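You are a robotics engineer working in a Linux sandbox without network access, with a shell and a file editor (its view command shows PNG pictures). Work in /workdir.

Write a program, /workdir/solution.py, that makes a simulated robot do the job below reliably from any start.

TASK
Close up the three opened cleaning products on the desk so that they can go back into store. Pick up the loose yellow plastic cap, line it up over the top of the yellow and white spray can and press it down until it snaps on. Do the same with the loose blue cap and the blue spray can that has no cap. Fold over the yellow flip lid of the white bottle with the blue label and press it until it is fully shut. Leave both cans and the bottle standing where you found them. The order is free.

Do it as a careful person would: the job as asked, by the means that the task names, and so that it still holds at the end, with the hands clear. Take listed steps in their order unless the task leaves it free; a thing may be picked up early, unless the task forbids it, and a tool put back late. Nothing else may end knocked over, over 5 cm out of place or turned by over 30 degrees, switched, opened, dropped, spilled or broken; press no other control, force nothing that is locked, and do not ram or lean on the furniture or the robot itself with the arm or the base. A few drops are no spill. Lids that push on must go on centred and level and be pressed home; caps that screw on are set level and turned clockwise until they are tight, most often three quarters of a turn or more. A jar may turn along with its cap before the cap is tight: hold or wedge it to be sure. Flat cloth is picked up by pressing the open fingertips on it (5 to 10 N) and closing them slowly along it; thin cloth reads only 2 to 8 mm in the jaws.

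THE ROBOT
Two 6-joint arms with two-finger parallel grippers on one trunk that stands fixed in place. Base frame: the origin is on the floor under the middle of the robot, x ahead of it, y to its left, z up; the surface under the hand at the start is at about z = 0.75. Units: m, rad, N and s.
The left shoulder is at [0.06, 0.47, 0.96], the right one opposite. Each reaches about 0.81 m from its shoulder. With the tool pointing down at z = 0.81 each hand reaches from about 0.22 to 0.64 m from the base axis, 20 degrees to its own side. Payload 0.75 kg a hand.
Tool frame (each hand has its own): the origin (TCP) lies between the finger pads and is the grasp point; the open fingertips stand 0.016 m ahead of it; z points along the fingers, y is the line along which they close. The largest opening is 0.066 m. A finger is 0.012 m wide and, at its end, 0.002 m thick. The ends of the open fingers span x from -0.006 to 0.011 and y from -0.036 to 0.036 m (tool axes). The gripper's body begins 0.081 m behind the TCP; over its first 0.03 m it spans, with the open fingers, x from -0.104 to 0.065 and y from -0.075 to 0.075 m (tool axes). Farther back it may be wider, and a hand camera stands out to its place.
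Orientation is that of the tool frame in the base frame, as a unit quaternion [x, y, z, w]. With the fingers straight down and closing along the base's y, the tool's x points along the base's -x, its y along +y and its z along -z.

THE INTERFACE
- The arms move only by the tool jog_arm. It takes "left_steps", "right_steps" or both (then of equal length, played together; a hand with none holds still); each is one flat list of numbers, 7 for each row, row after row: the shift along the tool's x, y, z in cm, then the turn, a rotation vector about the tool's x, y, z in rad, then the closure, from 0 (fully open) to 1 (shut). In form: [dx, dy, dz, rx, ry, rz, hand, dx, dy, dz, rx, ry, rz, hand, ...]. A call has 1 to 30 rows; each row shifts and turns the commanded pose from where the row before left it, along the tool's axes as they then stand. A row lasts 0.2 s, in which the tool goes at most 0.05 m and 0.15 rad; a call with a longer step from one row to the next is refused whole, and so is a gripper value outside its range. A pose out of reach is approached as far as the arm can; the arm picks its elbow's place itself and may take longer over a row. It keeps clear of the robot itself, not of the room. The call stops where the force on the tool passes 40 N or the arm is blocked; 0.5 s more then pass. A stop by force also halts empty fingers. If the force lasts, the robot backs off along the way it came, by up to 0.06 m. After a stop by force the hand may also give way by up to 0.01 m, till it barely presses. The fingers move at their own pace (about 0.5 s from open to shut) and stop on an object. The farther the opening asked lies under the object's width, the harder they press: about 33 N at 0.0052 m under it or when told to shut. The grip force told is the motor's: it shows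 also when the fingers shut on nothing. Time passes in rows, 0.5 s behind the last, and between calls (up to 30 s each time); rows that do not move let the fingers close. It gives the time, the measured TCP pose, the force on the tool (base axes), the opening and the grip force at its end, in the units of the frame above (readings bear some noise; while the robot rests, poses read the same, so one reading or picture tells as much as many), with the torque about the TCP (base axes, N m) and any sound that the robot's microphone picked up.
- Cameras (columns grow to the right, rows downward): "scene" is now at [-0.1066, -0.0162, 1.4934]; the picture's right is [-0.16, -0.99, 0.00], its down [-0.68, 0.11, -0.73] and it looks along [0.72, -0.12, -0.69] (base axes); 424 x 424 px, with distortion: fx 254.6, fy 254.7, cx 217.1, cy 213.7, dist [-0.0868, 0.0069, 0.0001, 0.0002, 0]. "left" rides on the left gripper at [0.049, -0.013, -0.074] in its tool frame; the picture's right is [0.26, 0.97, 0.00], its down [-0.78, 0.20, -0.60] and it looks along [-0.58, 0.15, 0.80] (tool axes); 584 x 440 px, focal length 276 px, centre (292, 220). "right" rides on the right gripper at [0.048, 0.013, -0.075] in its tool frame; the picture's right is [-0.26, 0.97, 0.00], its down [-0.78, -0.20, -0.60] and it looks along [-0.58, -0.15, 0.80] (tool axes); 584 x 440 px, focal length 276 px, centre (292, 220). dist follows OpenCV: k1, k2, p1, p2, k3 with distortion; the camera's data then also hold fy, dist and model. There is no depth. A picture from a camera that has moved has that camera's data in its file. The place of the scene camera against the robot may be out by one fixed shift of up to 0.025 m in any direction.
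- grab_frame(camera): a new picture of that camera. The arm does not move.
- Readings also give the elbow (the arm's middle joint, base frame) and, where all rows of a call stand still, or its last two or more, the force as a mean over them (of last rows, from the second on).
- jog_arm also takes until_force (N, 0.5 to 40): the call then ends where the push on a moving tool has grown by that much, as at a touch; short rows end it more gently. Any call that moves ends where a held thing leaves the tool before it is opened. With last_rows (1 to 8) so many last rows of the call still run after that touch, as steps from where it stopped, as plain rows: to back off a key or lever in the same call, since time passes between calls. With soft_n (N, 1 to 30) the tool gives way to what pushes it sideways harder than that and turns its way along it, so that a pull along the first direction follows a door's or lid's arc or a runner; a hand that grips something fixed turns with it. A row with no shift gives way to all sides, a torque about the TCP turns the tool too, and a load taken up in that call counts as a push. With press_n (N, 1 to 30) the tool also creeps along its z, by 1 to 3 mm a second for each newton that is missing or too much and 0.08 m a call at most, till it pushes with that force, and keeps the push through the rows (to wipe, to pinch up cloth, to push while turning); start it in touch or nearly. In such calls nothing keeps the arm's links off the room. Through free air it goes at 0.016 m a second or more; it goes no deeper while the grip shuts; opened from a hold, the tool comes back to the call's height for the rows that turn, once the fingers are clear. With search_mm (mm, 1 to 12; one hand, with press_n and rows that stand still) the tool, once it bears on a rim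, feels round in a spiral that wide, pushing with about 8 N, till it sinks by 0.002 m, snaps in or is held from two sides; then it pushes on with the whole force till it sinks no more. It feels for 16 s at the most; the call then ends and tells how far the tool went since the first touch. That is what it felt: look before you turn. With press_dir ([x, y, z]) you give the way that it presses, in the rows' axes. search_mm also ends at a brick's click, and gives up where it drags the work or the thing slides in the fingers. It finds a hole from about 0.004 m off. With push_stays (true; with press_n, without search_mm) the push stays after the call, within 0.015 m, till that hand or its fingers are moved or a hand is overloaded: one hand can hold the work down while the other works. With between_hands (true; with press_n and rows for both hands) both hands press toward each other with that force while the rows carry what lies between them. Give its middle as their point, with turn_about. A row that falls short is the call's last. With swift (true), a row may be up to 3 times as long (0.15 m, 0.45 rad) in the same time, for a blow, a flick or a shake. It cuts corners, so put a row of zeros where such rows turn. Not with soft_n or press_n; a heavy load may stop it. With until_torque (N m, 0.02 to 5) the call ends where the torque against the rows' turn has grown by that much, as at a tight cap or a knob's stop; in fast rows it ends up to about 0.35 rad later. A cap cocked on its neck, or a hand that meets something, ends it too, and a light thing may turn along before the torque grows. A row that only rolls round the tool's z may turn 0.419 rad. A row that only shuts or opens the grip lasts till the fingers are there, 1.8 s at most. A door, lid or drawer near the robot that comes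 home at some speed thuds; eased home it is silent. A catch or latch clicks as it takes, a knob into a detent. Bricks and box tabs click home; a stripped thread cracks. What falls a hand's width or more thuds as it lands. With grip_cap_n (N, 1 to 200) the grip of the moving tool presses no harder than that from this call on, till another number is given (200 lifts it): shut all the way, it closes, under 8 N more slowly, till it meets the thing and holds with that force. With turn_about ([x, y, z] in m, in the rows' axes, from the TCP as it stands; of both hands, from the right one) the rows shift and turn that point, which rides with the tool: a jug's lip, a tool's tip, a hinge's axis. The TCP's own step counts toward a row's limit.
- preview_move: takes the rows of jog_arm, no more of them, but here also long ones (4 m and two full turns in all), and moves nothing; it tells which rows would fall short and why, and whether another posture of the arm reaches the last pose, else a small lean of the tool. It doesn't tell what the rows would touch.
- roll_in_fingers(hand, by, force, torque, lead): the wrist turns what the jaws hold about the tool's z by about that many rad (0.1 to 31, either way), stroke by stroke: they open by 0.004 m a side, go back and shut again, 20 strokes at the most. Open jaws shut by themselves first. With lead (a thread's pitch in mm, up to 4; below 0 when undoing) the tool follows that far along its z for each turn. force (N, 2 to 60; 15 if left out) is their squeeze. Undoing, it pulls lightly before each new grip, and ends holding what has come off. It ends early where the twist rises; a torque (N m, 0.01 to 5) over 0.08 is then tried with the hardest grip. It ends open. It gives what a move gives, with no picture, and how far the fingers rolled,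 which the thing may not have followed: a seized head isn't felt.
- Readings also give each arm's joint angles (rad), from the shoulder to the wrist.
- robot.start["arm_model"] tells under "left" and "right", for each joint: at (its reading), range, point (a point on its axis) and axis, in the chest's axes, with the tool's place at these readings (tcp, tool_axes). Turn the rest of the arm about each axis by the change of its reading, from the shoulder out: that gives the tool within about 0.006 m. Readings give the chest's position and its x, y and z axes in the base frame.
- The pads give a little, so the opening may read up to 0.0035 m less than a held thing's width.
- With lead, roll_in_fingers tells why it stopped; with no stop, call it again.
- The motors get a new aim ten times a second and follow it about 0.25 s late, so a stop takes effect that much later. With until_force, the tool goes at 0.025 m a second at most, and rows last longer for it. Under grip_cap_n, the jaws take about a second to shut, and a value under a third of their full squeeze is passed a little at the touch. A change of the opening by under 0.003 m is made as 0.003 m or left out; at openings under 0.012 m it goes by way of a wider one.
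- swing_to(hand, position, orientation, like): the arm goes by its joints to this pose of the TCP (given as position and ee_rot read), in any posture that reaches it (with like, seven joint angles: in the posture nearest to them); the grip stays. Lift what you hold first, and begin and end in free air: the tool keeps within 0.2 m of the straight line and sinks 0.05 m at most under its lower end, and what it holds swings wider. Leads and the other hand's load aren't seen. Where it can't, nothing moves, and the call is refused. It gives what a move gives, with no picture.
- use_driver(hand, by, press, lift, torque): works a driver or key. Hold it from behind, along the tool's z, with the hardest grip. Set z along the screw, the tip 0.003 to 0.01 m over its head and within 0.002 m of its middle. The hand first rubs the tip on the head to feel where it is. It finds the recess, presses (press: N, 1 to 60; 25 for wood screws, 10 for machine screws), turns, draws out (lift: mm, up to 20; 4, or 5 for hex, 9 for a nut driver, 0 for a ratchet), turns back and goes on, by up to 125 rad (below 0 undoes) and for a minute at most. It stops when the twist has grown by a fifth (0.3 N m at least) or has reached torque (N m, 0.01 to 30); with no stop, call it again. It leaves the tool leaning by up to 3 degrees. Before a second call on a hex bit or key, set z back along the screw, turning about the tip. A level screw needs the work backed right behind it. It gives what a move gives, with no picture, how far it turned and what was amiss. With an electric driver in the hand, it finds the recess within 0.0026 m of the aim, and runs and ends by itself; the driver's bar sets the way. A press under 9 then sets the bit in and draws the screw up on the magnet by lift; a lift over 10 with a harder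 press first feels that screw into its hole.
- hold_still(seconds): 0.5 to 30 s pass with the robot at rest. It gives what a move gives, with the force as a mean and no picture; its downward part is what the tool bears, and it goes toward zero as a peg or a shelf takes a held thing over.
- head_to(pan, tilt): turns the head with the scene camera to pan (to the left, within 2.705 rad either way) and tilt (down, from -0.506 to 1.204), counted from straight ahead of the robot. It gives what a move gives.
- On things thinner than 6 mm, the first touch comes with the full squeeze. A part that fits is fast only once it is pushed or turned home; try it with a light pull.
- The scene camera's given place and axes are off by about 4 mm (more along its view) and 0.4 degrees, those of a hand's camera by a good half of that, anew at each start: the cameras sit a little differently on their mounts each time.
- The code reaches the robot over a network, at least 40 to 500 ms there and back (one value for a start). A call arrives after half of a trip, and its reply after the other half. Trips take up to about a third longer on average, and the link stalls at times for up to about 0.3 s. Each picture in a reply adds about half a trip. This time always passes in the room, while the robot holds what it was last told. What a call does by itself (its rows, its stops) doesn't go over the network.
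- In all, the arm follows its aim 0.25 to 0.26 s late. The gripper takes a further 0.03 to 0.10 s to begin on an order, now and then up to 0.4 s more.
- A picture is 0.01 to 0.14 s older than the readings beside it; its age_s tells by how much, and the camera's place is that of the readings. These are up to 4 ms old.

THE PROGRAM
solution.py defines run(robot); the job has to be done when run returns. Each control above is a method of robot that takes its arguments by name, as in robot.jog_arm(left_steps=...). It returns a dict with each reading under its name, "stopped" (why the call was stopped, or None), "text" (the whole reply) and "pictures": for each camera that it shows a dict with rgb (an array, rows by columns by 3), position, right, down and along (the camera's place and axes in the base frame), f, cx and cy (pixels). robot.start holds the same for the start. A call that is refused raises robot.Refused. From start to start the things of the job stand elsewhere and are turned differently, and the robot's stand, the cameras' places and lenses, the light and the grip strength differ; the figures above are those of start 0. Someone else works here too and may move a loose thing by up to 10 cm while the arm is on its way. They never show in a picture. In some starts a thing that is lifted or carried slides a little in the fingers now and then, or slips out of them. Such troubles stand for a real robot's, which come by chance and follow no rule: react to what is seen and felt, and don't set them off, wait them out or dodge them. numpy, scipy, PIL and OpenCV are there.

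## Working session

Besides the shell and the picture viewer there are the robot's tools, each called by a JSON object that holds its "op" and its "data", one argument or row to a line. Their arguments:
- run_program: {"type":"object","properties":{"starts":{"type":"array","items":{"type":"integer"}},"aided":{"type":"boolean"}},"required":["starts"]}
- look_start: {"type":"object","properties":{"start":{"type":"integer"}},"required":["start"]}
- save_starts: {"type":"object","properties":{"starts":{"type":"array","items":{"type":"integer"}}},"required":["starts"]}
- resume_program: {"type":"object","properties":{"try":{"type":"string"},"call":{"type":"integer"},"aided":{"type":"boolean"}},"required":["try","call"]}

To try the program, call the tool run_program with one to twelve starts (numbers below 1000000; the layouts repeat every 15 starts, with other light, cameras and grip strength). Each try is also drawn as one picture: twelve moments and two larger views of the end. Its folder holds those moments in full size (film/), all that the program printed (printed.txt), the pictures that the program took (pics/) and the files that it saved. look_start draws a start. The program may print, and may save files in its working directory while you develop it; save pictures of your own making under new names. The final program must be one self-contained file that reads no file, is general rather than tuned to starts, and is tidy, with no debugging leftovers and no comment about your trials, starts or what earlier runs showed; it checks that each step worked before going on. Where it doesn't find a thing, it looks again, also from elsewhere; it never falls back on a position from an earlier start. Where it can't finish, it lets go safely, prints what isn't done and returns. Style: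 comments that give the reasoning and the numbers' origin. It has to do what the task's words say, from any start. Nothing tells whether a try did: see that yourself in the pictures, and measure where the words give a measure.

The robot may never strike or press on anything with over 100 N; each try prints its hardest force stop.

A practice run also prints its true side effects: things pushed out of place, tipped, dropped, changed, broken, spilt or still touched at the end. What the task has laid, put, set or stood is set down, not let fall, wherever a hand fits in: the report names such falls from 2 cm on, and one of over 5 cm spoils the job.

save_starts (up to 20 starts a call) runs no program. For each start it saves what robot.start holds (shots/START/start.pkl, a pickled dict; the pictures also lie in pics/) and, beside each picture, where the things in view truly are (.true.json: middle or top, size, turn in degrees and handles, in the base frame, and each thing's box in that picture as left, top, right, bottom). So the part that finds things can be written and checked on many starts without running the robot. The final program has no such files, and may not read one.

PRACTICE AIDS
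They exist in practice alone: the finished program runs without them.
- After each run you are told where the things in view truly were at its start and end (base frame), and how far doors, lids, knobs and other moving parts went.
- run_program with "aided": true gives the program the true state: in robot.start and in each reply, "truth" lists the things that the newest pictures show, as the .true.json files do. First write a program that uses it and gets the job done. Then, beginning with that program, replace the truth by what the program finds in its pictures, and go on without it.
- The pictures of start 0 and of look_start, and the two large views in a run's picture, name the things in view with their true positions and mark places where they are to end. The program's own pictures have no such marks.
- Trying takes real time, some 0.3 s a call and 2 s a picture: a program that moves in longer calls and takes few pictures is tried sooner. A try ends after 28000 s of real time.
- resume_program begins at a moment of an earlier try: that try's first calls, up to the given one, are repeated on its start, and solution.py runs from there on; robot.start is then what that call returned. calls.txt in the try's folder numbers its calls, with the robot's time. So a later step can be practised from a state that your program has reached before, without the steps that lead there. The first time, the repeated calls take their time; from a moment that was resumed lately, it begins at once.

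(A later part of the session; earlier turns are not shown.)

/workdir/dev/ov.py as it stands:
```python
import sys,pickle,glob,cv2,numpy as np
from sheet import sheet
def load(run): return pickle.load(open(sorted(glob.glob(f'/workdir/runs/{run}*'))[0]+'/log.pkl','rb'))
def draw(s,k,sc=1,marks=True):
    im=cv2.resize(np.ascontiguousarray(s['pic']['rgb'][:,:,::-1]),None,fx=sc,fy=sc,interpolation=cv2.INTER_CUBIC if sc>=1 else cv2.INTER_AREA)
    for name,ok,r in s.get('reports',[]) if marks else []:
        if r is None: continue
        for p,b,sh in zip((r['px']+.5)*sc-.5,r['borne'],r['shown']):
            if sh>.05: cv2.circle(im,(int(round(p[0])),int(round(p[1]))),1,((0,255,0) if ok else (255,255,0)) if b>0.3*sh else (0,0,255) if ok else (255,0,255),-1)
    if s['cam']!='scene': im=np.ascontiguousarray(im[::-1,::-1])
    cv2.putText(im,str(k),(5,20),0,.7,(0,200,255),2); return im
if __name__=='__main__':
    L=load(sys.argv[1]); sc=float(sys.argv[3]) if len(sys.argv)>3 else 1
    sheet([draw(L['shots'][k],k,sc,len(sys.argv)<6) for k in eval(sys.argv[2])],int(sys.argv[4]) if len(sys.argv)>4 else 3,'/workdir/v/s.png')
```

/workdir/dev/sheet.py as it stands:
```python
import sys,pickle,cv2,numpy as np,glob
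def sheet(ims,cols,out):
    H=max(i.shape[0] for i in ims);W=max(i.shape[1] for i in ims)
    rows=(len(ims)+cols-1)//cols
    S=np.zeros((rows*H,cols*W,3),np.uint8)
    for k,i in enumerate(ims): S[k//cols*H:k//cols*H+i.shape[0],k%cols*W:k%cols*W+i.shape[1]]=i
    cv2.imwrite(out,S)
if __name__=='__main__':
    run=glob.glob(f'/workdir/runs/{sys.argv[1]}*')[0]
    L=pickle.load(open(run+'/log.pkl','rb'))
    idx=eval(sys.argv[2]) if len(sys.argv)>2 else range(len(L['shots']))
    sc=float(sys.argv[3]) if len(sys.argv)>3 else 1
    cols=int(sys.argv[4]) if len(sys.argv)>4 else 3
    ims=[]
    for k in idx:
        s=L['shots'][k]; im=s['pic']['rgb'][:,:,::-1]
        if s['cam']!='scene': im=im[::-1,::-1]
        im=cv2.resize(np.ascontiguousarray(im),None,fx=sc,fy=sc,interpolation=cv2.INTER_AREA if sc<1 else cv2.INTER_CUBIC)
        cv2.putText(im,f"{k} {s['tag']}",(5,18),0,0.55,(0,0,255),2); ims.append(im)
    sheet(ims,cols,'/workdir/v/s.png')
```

{"op": "run_program", "data": {
  "starts": [35,36,37,38,39,41],
  "aided": true
}}

```text
start 35: the program ran to its end; ended at 267 s after 157 calls; force stops 0; side effects: none; picture: runs/018_start35/film.png
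truly, at the start (base frame, m): furniture polish can middle [0.54, -0.283, 0.847], turned 163.0 degrees; air freshener can middle [0.349, -0.355, 0.847], turned 30.0 degrees; cream cleaner flip lid middle [0.47, 0.13, 0.974], turned to 110.0 degrees (shut 0.0, open 150.0); cream cleaner middle [0.44, 0.13, 0.853], turned -90.0 degrees; lid middle [0.32, -0.01, 0.776], turned -90.0 degrees; lid middle [0.32, -0.23, 0.776], turned -90.0 degrees
truly, at the end (base frame, m): furniture polish can middle [0.54, -0.283, 0.847], turned 163.0 degrees; air freshener can middle [0.349, -0.355, 0.847], turned 30.0 degrees; cream cleaner flip lid middle [0.44, 0.13, 0.96], turned to -0.0 degrees (shut 0.0, open 150.0); lid middle [0.349, -0.355, 0.94], turned -30.0 degrees; lid middle [0.54, -0.283, 0.94], turned -80.0 degrees; squeegee middle [0.34, 0.67, 0.762], turned -90.0 degrees
truly, parts that move: cream cleaner flip lid turns from 0 (shut) to 150 (open) degrees: 110 at the start, -0 to 110 on the way, -0 at the end; spray trigger turns from 0 (shut) to 19 (open) degrees: -0 at the start, -0 to -0 on the way, -0 at the end; spray nozzle turns from 0 (shut) to 90 (open) degrees: 0 at the start, 0 to 0 on the way, 0 at the end
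FAULT drop [0.3146, -0.0085, 0.9564]
Trying again: the right arm stopped: the held thing left the tool
END t 267.0 calls 157 pics 31 cpu 48

start 36: the program ran to its end; ended at 600 s after 232 calls; force stops 0; side effects: none; picture: runs/018_start36/film.png
truly, at the start (base frame, m): furniture polish can middle [0.334, -0.173, 0.847], turned -115.0 degrees; air freshener can middle [0.422, -0.365, 0.847], turned -44.0 degrees; cream cleaner flip lid middle [0.421, 0.08, 0.974], turned to 110.0 degrees (shut 0.0, open 150.0); lid middle [0.27, -0.28, 0.776], turned -90.0 degrees; squeegee middle [0.29, 0.62, 0.762], turned -90.0 degrees; paper ball middle [0.48, 0.561, 0.766], turned -90.0 degrees; lid middle [0.27, -0.06, 0.776], turned -90.0 degrees
truly, at the end (base frame, m): furniture polish can middle [0.334, -0.173, 0.847], turned -115.0 degrees; air freshener can middle [0.422, -0.365, 0.847], turned -44.0 degrees; cream cleaner flip lid middle [0.39, 0.08, 0.96], turned to -0.0 degrees (shut 0.0, open 150.0); lid middle [0.422, -0.365, 0.94], turned 159.0 degrees; squeegee middle [0.29, 0.62, 0.762], turned -90.0 degrees; spray head middle [0.647, -0.536, 0.884], turned -71.0 degrees; spray nozzle middle [0.665, -0.587, 0.995], turned to 0.0 degrees (shut 0.0, open 90.0); spray trigger middle [0.658, -0.565, 0.96], turned to -0.0 degrees (shut 0.0, open 19.0); paper ball middle [0.48, 0.561, 0.766], turned -90.0 degrees
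truly, parts that move: cream cleaner flip lid turns from 0 (shut) to 150 (open) degrees: 110 at the start, -0 to 110 on the way, -0 at the end; spray nozzle turns from 0 (shut) to 90 (open) degrees: 0 at the start, 0 to 0 on the way, 0 at the end; spray trigger turns from 0 (shut) to 19 (open) degrees: -0 at the start, -0 to -0 on the way, -0 at the end
FAULT drop [0.3894, -0.2183, 1.0738]
Trying again: the right arm stopped: the held thing left the tool
Trying again: cannot find the yellow cap
Trying again: the yellow cap is not where it should be
Trying again: the yellow cap is not where it should be
Trying again: cannot find the yellow cap
Trying again: the yellow cap is not where it should be
Trying again: cannot find the yellow cap
Not done: the yellow cap is not on its can
END t 600.4 calls 232 pics 68 cpu 94

start 37: the program ran to its end; ended at 240 s after 145 calls; force stops 0; side effects: none; picture: runs/018_start37/film.png
truly, at the start (base frame, m): furniture polish can middle [0.39, 0.336, 0.847], turned -167.0 degrees; air freshener can middle [0.45, 0.21, 0.847], turned -15.0 degrees; cream cleaner flip lid middle [0.241, 0.425, 0.974], turned to 110.0 degrees (shut 0.0, open 150.0); cream cleaner middle [0.219, 0.404, 0.853], turned -46.0 degrees; lid middle [0.233, 0.219, 0.776], turned -45.0 degrees
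truly, at the end (base frame, m): furniture polish can middle [0.39, 0.336, 0.847], turned -168.0 degrees; air freshener can middle [0.452, 0.21, 0.847], turned -14.0 degrees; cream cleaner flip lid middle [0.219, 0.403, 0.96], turned to -0.0 degrees (shut 0.0, open 150.0); lid middle [0.39, 0.336, 0.94], turned 90.0 degrees; cream cleaner middle [0.219, 0.404, 0.853], turned -46.0 degrees; lid middle [0.452, 0.21, 0.94], turned 37.0 degrees
truly, parts that move: cream cleaner flip lid turns from 0 (shut) to 150 (open) degrees: 110 at the start, -0 to 110 on the way, -0 at the end; spray trigger turns from 0 (shut) to 19 (open) degrees: -0 at the start, -0 to -0 on the way, -0 at the end
FAULT drop [0.3794, 0.3281, 1.0693]
Trying again: the left arm stopped: the held thing left the tool
END t 240.1 calls 145 pics 31 cpu 45

start 38: the program ran to its end; ended at 263 s after 173 calls; force stops 0; side effects: none; picture: runs/018_start38/film.png
truly, at the start (base frame, m): furniture polish can middle [0.367, -0.203, 0.847], turned -3.0 degrees; air freshener can middle [0.553, -0.455, 0.847], turned -114.0 degrees; cream cleaner flip lid middle [0.421, 0.08, 0.974], turned to 110.0 degrees (shut 0.0, open 150.0); lid middle [0.27, -0.28, 0.776], turned -90.0 degrees; paper ball middle [0.48, 0.561, 0.766], turned -90.0 degrees; squeegee middle [0.29, 0.62, 0.762], turned -90.0 degrees; lid middle [0.27, -0.06, 0.776], turned -90.0 degrees; paper cup middle [0.55, 0.68, 0.806], turned -90.0 degrees
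truly, at the end (base frame, m): furniture polish can middle [0.368, -0.204, 0.847], turned -3.0 degrees; air freshener can middle [0.554, -0.455, 0.847], turned -113.0 degrees; cream cleaner flip lid middle [0.39, 0.08, 0.96], turned to -0.0 degrees (shut 0.0, open 150.0); lid middle [0.554, -0.455, 0.94], turned 114.0 degrees; lid middle [0.368, -0.204, 0.94], turned 163.0 degrees; squeegee middle [0.29, 0.62, 0.762], turned -90.0 degrees; paper ball middle [0.48, 0.561, 0.766], turned -90.0 degrees
truly, parts that move: cream cleaner flip lid turns from 0 (shut) to 150 (open) degrees: 110 at the start, -0 to 110 on the way, -0 at the end; spray trigger turns from 0 (shut) to 19 (open) degrees: -0 at the start, -0 to -0 on the way, -0 at the end; spray nozzle turns from 0 (shut) to 90 (open) degrees: 0 at the start, 0 to 0 on the way, 0 at the end
FAULT drop [0.3627, -0.2015, 0.9858]
Trying again: the right arm stopped: the held thing left the tool
END t 263.1 calls 173 pics 32 cpu 55

start 39: the program ran to its end; ended at 260 s after 141 calls; force stops 0; side effects: none; picture: runs/018_start39/film.png
truly, at the start (base frame, m): furniture polish can middle [0.454, 0.091, 0.847], turned 142.0 degrees; air freshener can middle [0.33, -0.17, 0.847], turned -170.0 degrees; cream cleaner flip lid middle [0.371, 0.13, 0.974], turned to 110.0 degrees (shut 0.0, open 150.0); cream cleaner middle [0.34, 0.13, 0.853], turned -90.0 degrees; lid middle [0.22, -0.01, 0.776], turned -90.0 degrees; lid middle [0.22, -0.23, 0.776], turned -90.0 degrees
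truly, at the end (base frame, m): furniture polish can middle [0.455, 0.089, 0.847], turned 143.0 degrees; air freshener can middle [0.33, -0.17, 0.847], turned -169.0 degrees; cream cleaner flip lid middle [0.34, 0.13, 0.96], turned to -0.0 degrees (shut 0.0, open 150.0); lid middle [0.33, -0.17, 0.94], turned 141.0 degrees; squeegee middle [0.24, 0.67, 0.762], turned -90.0 degrees; paper ball middle [0.43, 0.611, 0.766], turned -90.0 degrees; spray nozzle middle [0.683, -0.441, 0.995], turned to 0.0 degrees (shut 0.0, open 90.0); spray head middle [0.666, -0.39, 0.884], turned -71.0 degrees
truly, parts that move: cream cleaner flip lid turns from 0 (shut) to 150 (open) degrees: 110 at the start, -0 to 110 on the way, -0 at the end; spray trigger turns from 0 (shut) to 19 (open) degrees: -0 at the start, -0 to -0 on the way, -0 at the end; spray nozzle turns from 0 (shut) to 90 (open) degrees: 0 at the start, 0 to 0 on the way, 0 at the end
FAULT drop [0.3313, -0.1656, 0.9624]
Trying again: the right arm stopped: the held thing left the tool
Trying again: the blue can does not show under its cap
END t 260.4 calls 141 pics 29 cpu 42

start 41: the program ran to its end; ended at 234 s after 133 calls; force stops 0; side effects: none; picture: runs/018_start41/film.png
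truly, at the start (base frame, m): furniture polish can middle [0.532, -0.099, 0.847], turned -49.0 degrees; air freshener can middle [0.49, -0.219, 0.847], turned -32.0 degrees; cream cleaner flip lid middle [0.421, 0.08, 0.974], turned to 110.0 degrees (shut 0.0, open 150.0); cream cleaner middle [0.39, 0.08, 0.853], turned -90.0 degrees; lid middle [0.27, -0.06, 0.776], turned -90.0 degrees; lid middle [0.27, -0.28, 0.776], turned -90.0 degrees
truly, at the end (base frame, m): furniture polish can middle [0.532, -0.099, 0.847], turned -49.0 degrees; air freshener can middle [0.49, -0.219, 0.847], turned -32.0 degrees; cream cleaner flip lid middle [0.39, 0.08, 0.96], turned to -0.0 degrees (shut 0.0, open 150.0); squeegee middle [0.29, 0.62, 0.762], turned -90.0 degrees; lid middle [0.49, -0.219, 0.94], turned 129.0 degrees; paper ball middle [0.48, 0.561, 0.766], turned -90.0 degrees
truly, parts that move: cream cleaner flip lid turns from 0 (shut) to 150 (open) degrees: 110 at the start, -0 to 110 on the way, -0 at the end; spray trigger turns from 0 (shut) to 19 (open) degrees: -0 at the start, -0 to -0 on the way, -0 at the end; spray nozzle turns from 0 (shut) to 90 (open) degrees: 0 at the start, 0 to 0 on the way, 0 at the end
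FAULT drop [0.4839, -0.2234, 0.9527]
Trying again: the right arm stopped: the held thing left the tool
END t 234.3 calls 133 pics 27 cpu 43
```

```bash
cd /workdir/dev; cat > dr.py <<'E'
import sys,glob,pickle,numpy as np
for d in sorted(glob.glob(f'/workdir/runs/{sys.argv[1]}_*'),key=lambda d:int(d.split('start')[-1])):
    L=pickle.load(open(d+'/log.pkl','rb')); print(d.split('/')[-1],end=' ')
    for k0,(n,kw,r) in enumerate(L['calls']):
        if r.get('stopped'):
            seen=[]
            for n,kw,r in L['calls'][k0:k0+14]:
                for t in r.get('truth') or []:
                    if t['name']=='lid' and (t['centre'],t['tilt']) not in seen: seen.append((t['centre'],t['tilt']))
            print(k0,seen)
    print()
E
python dr.py 018; python su.py 018; grep -E "survey|Trying" ../runs/018_start36/debug.txt | sed -E 's/\| [a-z]* ?(can|bottle) (OK|--) [0-9./]+ //g' | cut -c1-200 | head -20
```

```text
018_start35 49 [([0.316, -0.011, 0.776], 0), ([0.32, -0.23, 0.776], 0)]

018_start36 49 [([0.392, -0.181, 0.779], 90), ([0.27, -0.28, 0.776], 0)]

018_start37 45 [([0.325, 0.271, 0.776], 0), ([0.389, 0.064, 0.776], 0)]

018_start38 51 [([0.347, -0.22, 0.945], 38), ([0.27, -0.28, 0.776], 0), ([0.347, -0.219, 0.945], 38), ([0.353, -0.223, 0.946], 38)]

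018_start39 98 [([0.33, -0.17, 0.941], 0), ([0.455, 0.089, 0.94], 0), ([0.329, -0.17, 1.04], 1), ([0.406, -0.33, 1.051], 0), ([0.328, -0.173, 1.048], 1), ([0.324, -0.176, 0.99], 0), ([0.324, -0.177, 0.988], 0), ([0.324, -0.177, 0.987], 0), ([0.323, -0.18, 1.05], 0), ([0.403, -0.327, 1.054], 1), ([0.33, -0.175, 1.045], 1), ([0.326, -0.178, 0.99], 1)]

018_start41 104 [([0.489, -0.218, 0.941], 0), ([0.532, -0.099, 0.94], 0), ([0.489, -0.219, 0.941], 0), ([0.488, -0.219, 1.057], 0), ([0.499, -0.415, 1.065], 2), ([0.48, -0.222, 1.061], 2), ([0.482, -0.225, 0.988], 1), ([0.481, -0.225, 0.987], 1), ([0.49, -0.219, 0.986], 1), ([0.491, -0.22, 0.955], 1), ([0.491, -0.219, 0.952], 0), ([0.489, -0.22, 0.948], 0)]

35 25,-90,8L(0.78) 15,105,22,5R(0.15) 15,15,22,5R(0.16) 15,-37,5,22,5R(0.86) | click,snap,snap | Fz 20 | low 0.87 blue can p21 | seats a-2 -0.2/0.4 -0.5/0.6 | moved [] fails [(29, 'blue can')] tries 1  
36 20,-89,3L(0.6) 5,165,45R(0.76) 45,150,0R(11.54) 45,150,0R(11.77) 50,165,7,5R(19.48) 20,127,5,15R(1.97) | click,thud, thud, thud,snap | Fz 12 | low 0.80 blue can p64 | seats a-1 -1.0/0.1 | moved [] fails [(22, 'yellow cap'), (23, 'yellow cap'), (24, 'yellow cap'), (30, 'yellow cap'), (31, 'yellow cap'), (32, 'yellow cap'), (47, 'yellow cap'), (48, 'yellow cap'), (49, 'yellow cap')] tries 7 NOT DONE 
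37 15,-45,3L(0.13) 15,-180,-22,5L(0.76) 35,45,-67,5L(4.01) 15,-105,-22,5L(0.2) | click,thud,snap,snap | Fz 20 | low 0.77 bottle p4 | seats a-1 -0.2/0.1 -0.8/0.4 | moved [] fails [(17, 'yellow cap')] tries 1  
38 25,-89,2L(0.71) 15,142,5,37,5R(0.22) 15,75,37,5R(13.61) 30,120,-37,5R(2.67) | click,snap,snap | Fz 31 | low 0.63 yellow cap p17 | seats a-2 0.4/0.2 -0.1/0.7 | moved ['p20 yellow cap'] fails [(17, 'yellow can'), (18, 'yellow cap'), (18, 'yellow can'), (19, 'yellow can'), (20, 'yellow cap'), (20, 'yellow can'), (21, 'yellow can')] tries 1  
39 15,-91,2L(0.18) 20,-180,-60L(4.07) 10,-180,45R(7.77) | click,snap,snap | Fz 17 | low 0.79 blue can p21 | seats a-1 0.0/0.2 -0.7/0.3 | moved ['p22 blue cap'] fails [(22, 'blue cap'), (23, 'blue can'), (26, 'blue can')] tries 2  
41 20,-90,2L(0.67) 30,135,30R(1.75) 15,165,30R(0.39) | click,snap,snap | Fz 14 | low 0.68 blue cap p20 | seats a-2 -0.7/0.0 -0.5/0.1 | moved ['p23 blue cap'] fails [(23, 'blue cap')] tries 1  
[5 p0 t8] survey yellow can OK 1.00/0.95/0.98/1.00 | yellow cap OK 1.00/0.99/0.99/1.00 | yellow cap -- 0.24/0.00/0.00/0.04 | yellow cap -- 1.00/0.36/0.36/0.09 | blue cap OK 1.00/0.99/0.99/0.91 | blue 
Trying again: the right arm stopped: the held thing left the tool
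[55 p11 t106] survey yellow can OK 1.00/0.93/0.97/1.00 | blue cap OK 1.00/0.99/0.99/0.93 | yellow cap -- 0.16/0.00/0.00/0.29 | yellow cap -- 1.00/0.35/0.35/0.08 | yellow cap -- 0.16/0.00/0.00/0.29 | y
[57 p12 t108] survey yellow can OK 1.00/0.92/0.94/1.00 | blue cap OK 1.00/0.99/0.99/0.98 | yellow cap -- 0.28/0.00/0.00/0.33 | yellow cap -- 0.41/0.00/0.00/0.00 | yellow cap -- 1.00/0.37/0.37/0.20 | y
[59 p13 t112] survey yellow can OK 1.00/0.93/0.95/1.00 | blue cap OK 1.00/0.99/0.99/0.91 | yellow cap -- 0.22/0.00/0.00/0.05 | yellow cap -- 1.00/0.45/0.45/0.10 | yellow cap -- 0.22/0.00/0.00/0.05 | y
[62 p14 t123] survey yellow can OK 0.63/1.00/0.98/1.00 | yellow cap -- 0.54/0.55/0.55/1.00 | yellow cap -- 0.20/0.91/0.91/0.77 | yellow cap -- 0.54/0.55/0.55/1.00 | yellow cap -- 0.20/0.91/0.91/0.77
[64 p15 t127] survey yellow can -- 0.14/1.00/1.00/1.00 | bottle OK 0.45/0.93/0.93/1.00
[67 p16 t140] survey 
[71 p17 t155] survey yellow can OK 1.00/0.80/0.86/1.00 | blue cap OK 1.00/0.99/0.99/0.96 | yellow cap -- 0.10/0.37/0.37/0.63 | yellow cap -- 0.30/0.54/0.54/1.00 | yellow cap -- 0.88/0.65/0.65/0.01 | y
[73 p18 t159] survey yellow can OK 0.37/0.53/0.78/1.00 | blue cap OK 1.00/1.00/1.00/1.00 | yellow cap -- 0.14/0.00/0.00/0.00 | yellow cap -- 1.00/0.37/0.37/1.00 | yellow cap -- 0.14/0.00/0.00/0.00 | y
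[76 p19 t172] survey yellow can OK 1.00/0.96/0.95/1.00 | blue cap OK 0.51/0.91/0.91/0.97 | yellow cap -- 0.41/0.24/0.24/1.00 | yellow cap -- 0.41/0.39/0.39/1.00 | yellow cap -- 0.41/0.39/0.39/1.00 | y
Trying again: cannot find the yellow cap
[81 p20 t190] survey yellow can OK 0.59/0.98/0.92/1.00 | yellow cap OK 0.49/0.70/0.70/1.00 | yellow cap -- 0.18/0.90/0.90/0.71 | yellow cap OK 0.49/0.71/0.71/1.00 | yellow cap -- 0.18/0.90/0.90/0.71
Trying again: the yellow cap is not where it should be
[96 p25 t236] survey yellow can OK 1.00/0.89/0.94/1.00 | blue cap OK 1.00/0.99/0.99/0.93 | yellow cap -- 0.22/0.00/0.00/0.09 | yellow cap -- 1.00/0.30/0.30/0.08 | yellow cap -- 0.22/0.00/0.00/0.09 | y
[98 p26 t239] survey yellow can OK 1.00/0.93/0.96/1.00 | blue cap OK 1.00/0.99/0.99/0.97 | yellow cap -- 0.30/0.00/0.00/0.27 | yellow cap -- 1.00/0.41/0.41/0.18 | yellow cap -- 0.30/0.00/0.00/0.27 | y
[100 p27 t242] survey yellow can OK 1.00/0.93/0.96/1.00 | blue cap OK 1.00/0.99/0.99/0.95 | yellow cap -- 0.26/0.00/0.00/0.14 | yellow cap -- 1.00/0.45/0.45/0.08 | yellow cap -- 0.26/0.00/0.00/0.14 | 
[103 p28 t253] survey yellow can OK 0.58/1.00/1.00/1.00 | yellow cap OK 0.52/0.69/0.69/1.00 | yellow cap -- 0.20/0.82/0.82/0.64 | yellow cap OK 0.52/0.69/0.69/1.00 | yellow cap -- 0.20/0.82/0.82/0.64
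Trying again: the yellow cap is not where it should be
[118 p33 t300] survey yellow can OK 1.00/0.91/0.95/1.00 | blue cap OK 1.00/0.99/0.99/0.93 | yellow cap -- 0.26/0.00/0.00/0.04 | yellow cap -- 1.00/0.34/0.34/0.09 | yellow cap -- 0.26/0.00/0.00/0.04 | 
```

```bash
cd /workdir/dev; python ov.py 018_start38 "[14,15,16,17,18,19,20,21,22]" 0.62 3; cp ../v/s.png ../v/s2.png; python ov.py 018_start39 "[20,21,22,23,25,26]" 0.62 3; grep -E "p(1[4-9]|2[0-2]) t" ../runs/018_start38/debug.txt | sed -E 's/\| (blue can|blue cap|bottle) (OK|--) [0-9./]+ //g' | cut -c1-170 | head -60
```

```text
[60 p14 t115] look right yellow cap OK 1.00/0.93/0.93/1.00 | yellow can OK 0.30/1.00/0.87/1.00 | bottle -- 0.12/0.77/0.77/1.00
[63 p15 t118] look right yellow cap OK 0.87/0.98/0.98/1.00 | bottle -- 0.15/0.94/0.94/1.00
[67 p16 t121] look right yellow cap OK 1.00/0.87/0.87/1.00 | yellow can -- 0.17/1.00/0.89/1.00
[69 p16 t124] grasp [-0.3  0.2 -1.9] [-0.4  0.3  0.1] polish[ 367. -203.  847.] freshener[ 553. -455.  847.] flip[390.  80. 960.]a-0.0 cap[ 353. -223.  946.]t38 cap[ 270.
[73 p17 t128] look right yellow cap OK 1.00/0.63/0.63/1.00 | yellow can -- 0.31/0.00/0.34/1.00 | yellow can -- 0.60/0.31/0.29/1.00 | blue cap OK 0.48/1.00/1.00/1.00
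[77 p18 t133] look right yellow cap -- 1.00/0.62/0.62/1.00 | yellow cap OK 1.00/0.69/0.69/1.00 | yellow can -- 0.58/0.28/0.26/1.00 | yellow can -- 0.53/0.00/0.59/1.00 | b
[80 p19 t136] look right yellow cap OK 1.00/0.74/0.74/1.00 | yellow can -- 0.76/0.24/0.31/1.00 | yellow can -- 0.15/0.00/0.15/1.00 | blue cap -- 0.24/1.00/1.00/0.89
[82 p19 t140] press [-1.3  0.3 13. ] beyond 1.9 [5.2, 6.4, 6.5]  [-0.0] [1, 0, 8, 0, 0, 0, 0]
[83 p19 t140] press [ 0.1  0.8 12.7] beyond 4.6 [-15.2, -13.1, -2.6]  [-0.0] [1, 0, 8, 0, 0, 0, 0]
[84 p19 t141] press [ 1.3 -0.4 11.2] beyond 6.1 [1.7, 3.7, 7.2]  [-0.0] [2, 0, 8, 0, 0, 0, 0]
[85 p19 t142] press [-0.8  0.3  6.6] beyond 4.5 [-4.2, -4.0, 2.5]  [-0.0] [2, 0, 8, 0, 0, 0, 0]
[86 p19 t143] press [-1.2  1.4  5.9] beyond 6.8 [12.6, 15.7, 6.2]  [-0.0] [2, 0, 7, 0, 0, 0, 0]
[87 p19 t144] press [-1.1  0.5  6. ] beyond 9.9 [12.1, 15.5, 7.4]  [-0.0] [2, 0, 7, 0, 0, 0, 0]
[88 p19 t144] press [-0.5  1.3  5.3] beyond 12.2 [-12.6, -7.6, 4.7]  [-0.0] [2, 0, 7, 0, 0, 0, 0]
[89 p19 t145] press [-1.   1.3  4.6] beyond 14.6 [-5.3, 1.9, 13.4]  [-0.0] [2, 0, 7, 0, 0, 0, 0]
[90 p19 t146] press [-1.5  0.9  4.3] beyond 17.3 [-14.1, -5.5, 15.0]  [-0.0] [2, 0, 6, 0, 0, 0, 0]
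[91 p19 t147] press [0.9 1.8 4.5] beyond 20.6 [-16.7, -6.6, 14.7]  [-0.0] [2, 0, 6, 0, 0, 0, 0]
[92 p19 t148] press [0.6 1.2 3.7] beyond 22.7 [0.9, 11.1, 25.5]  [-0.0] [2, 0, 6, 0, 0, 0, 0]
[93 p19 t148] press [-0.2  0.5  2.8] beyond 24.7 [2.0, 8.9, 27.1]  [-0.0] [2, 0, 5, 0, 0, 0, 0]
[94 p19 t149] press [-1.2  0.5  1.6] beyond 26.5 [-1.4, 7.8, 27.6]  [-0.0] [1, 0, 5, 0, 0, 0, 0]
[95 p19 t150] press [-1.2  0.8  1.2] beyond 29.1 [-0.9, 10.9, 31.0]  [-0.0] [1, 0, 4, 0, 0, 0, 0]
[101 p20 t154] look right yellow cap -- 1.00/0.57/0.57/1.00 | yellow cap OK 1.00/0.93/0.93/1.00 | yellow can -- 0.58/0.39/0.31/1.00 | yellow can -- 0.49/0.00/0.55/1.00 | 
[104 p21 t158] look right yellow cap OK 1.00/0.93/0.93/1.00 | yellow can -- 0.30/0.00/0.24/1.00 | yellow can -- 0.68/0.21/0.34/1.00 | blue cap -- 0.18/1.00/1.00/0.75
[105 p21 t161] press [ 1.3 -0.3 14.1] beyond 2.9 [-11.3, -10.5, -2.3]  [-0.0] [0, 0, 2, 0, 0, 0, 0]
[106 p21 t161] press [ 0.1  1.9 13.6] beyond 5.4 [2.9, 1.2, 5.3]  [-0.0] [0, 0, 2, 0, 0, 0, 0]
[107 p21 t162] press [-0.6 -1.3  9.3] beyond 4.4 [2.0, 2.5, 5.3]  [-0.0] [0, 0, 1, 0, 0, 0, 0]
[108 p21 t163] press [-1.2  0.7  5.7] beyond 3.8 [1.5, 1.8, 6.0]  [-0.0] [0, 0, 1, 0, 0, 0, 0]
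[109 p21 t164] press [-0.3  0.9  2.7] beyond 3.8 [2.4, 4.0, 8.3]  [-0.0] [0, 0, 2, 0, 0, 0, 0]
[110 p21 t165] press [-0.8  0.8  1.7] beyond 5.8 [7.6, 8.5, 15.0]  [-0.0] [0, 0, 1, 0, 0, 0, 0]
[111 p21 t165] press [-0.8  0.9  0.9] beyond 8.0 [7.1, 11.8, 19.3]  [-0.0] [0, 0, 1, 0, 0, 0, 0]
[118 p22 t175] look right yellow can OK 0.42/1.00/0.97/1.00 | yellow cap OK 1.00/1.00/1.00/1.00 | blue cap -- 0.12/0.91/0.91/1.00
[118 p22 t175] seat True True [  0.4   0.  164.4] [-0.2  0.1  0.  -0. ] polish[ 368. -204.  847.] freshener[ 553. -455.  847.] flip[390.  80. 960.]a-0.0 cap[ 368. -204.  
[119 p22 t178] plan 2.67 right [ 30.  120.  -37.5]
```

View /workdir/v/s2.png

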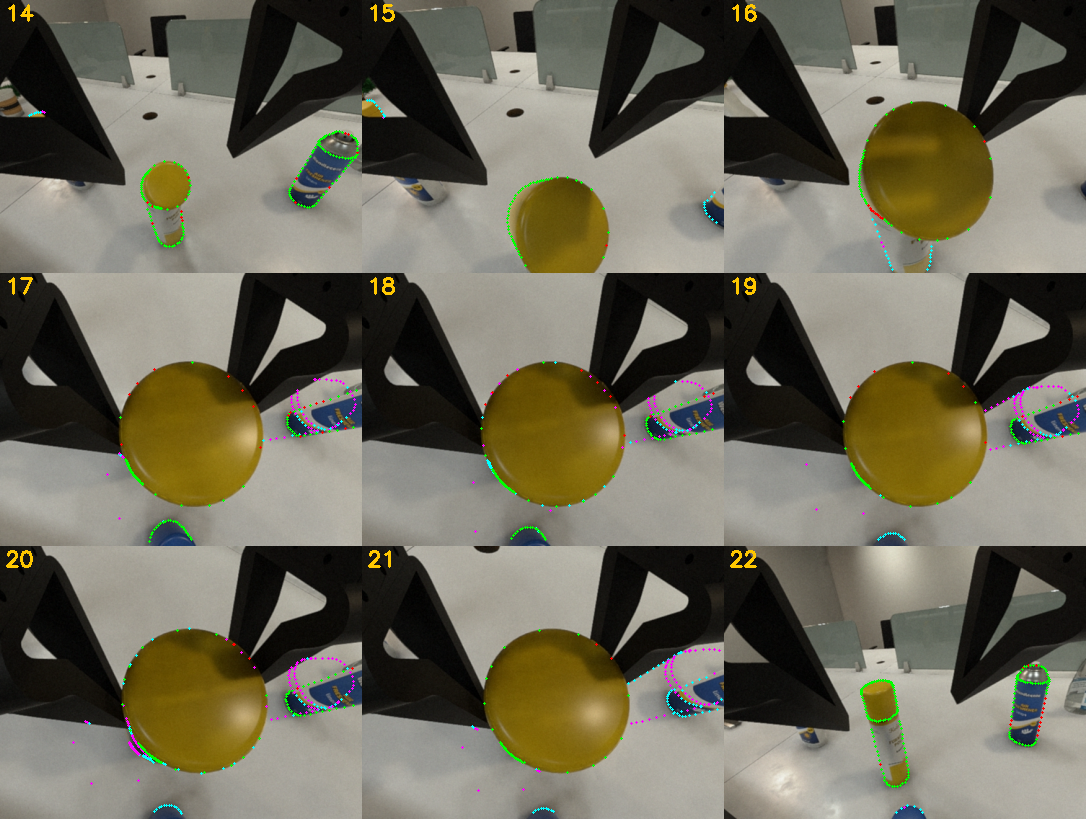

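View /workdir/v/s.png

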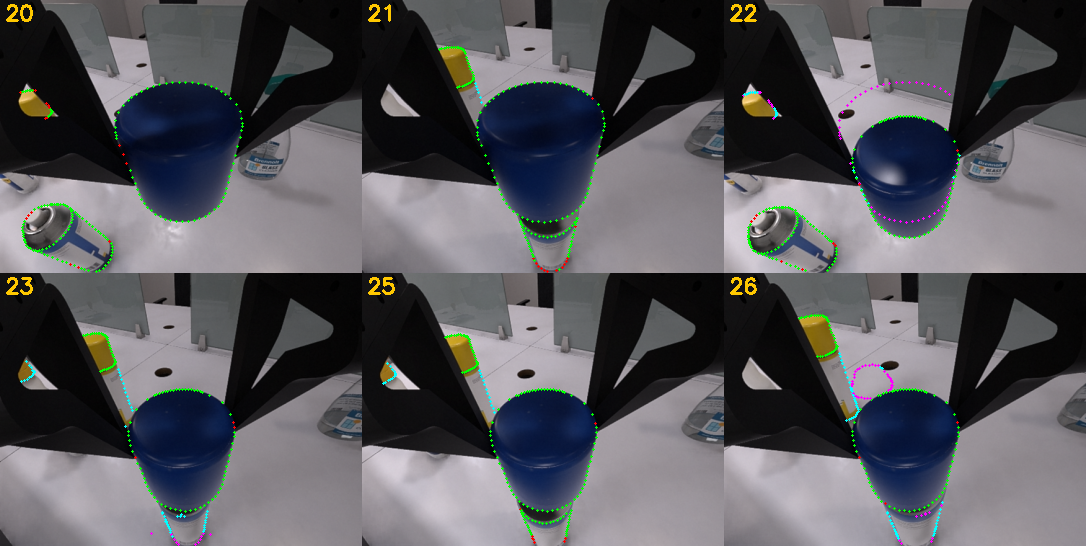

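```bash
cd /workdir/dev; echo "{}" > faults.txt
```

```text
(no output)
```

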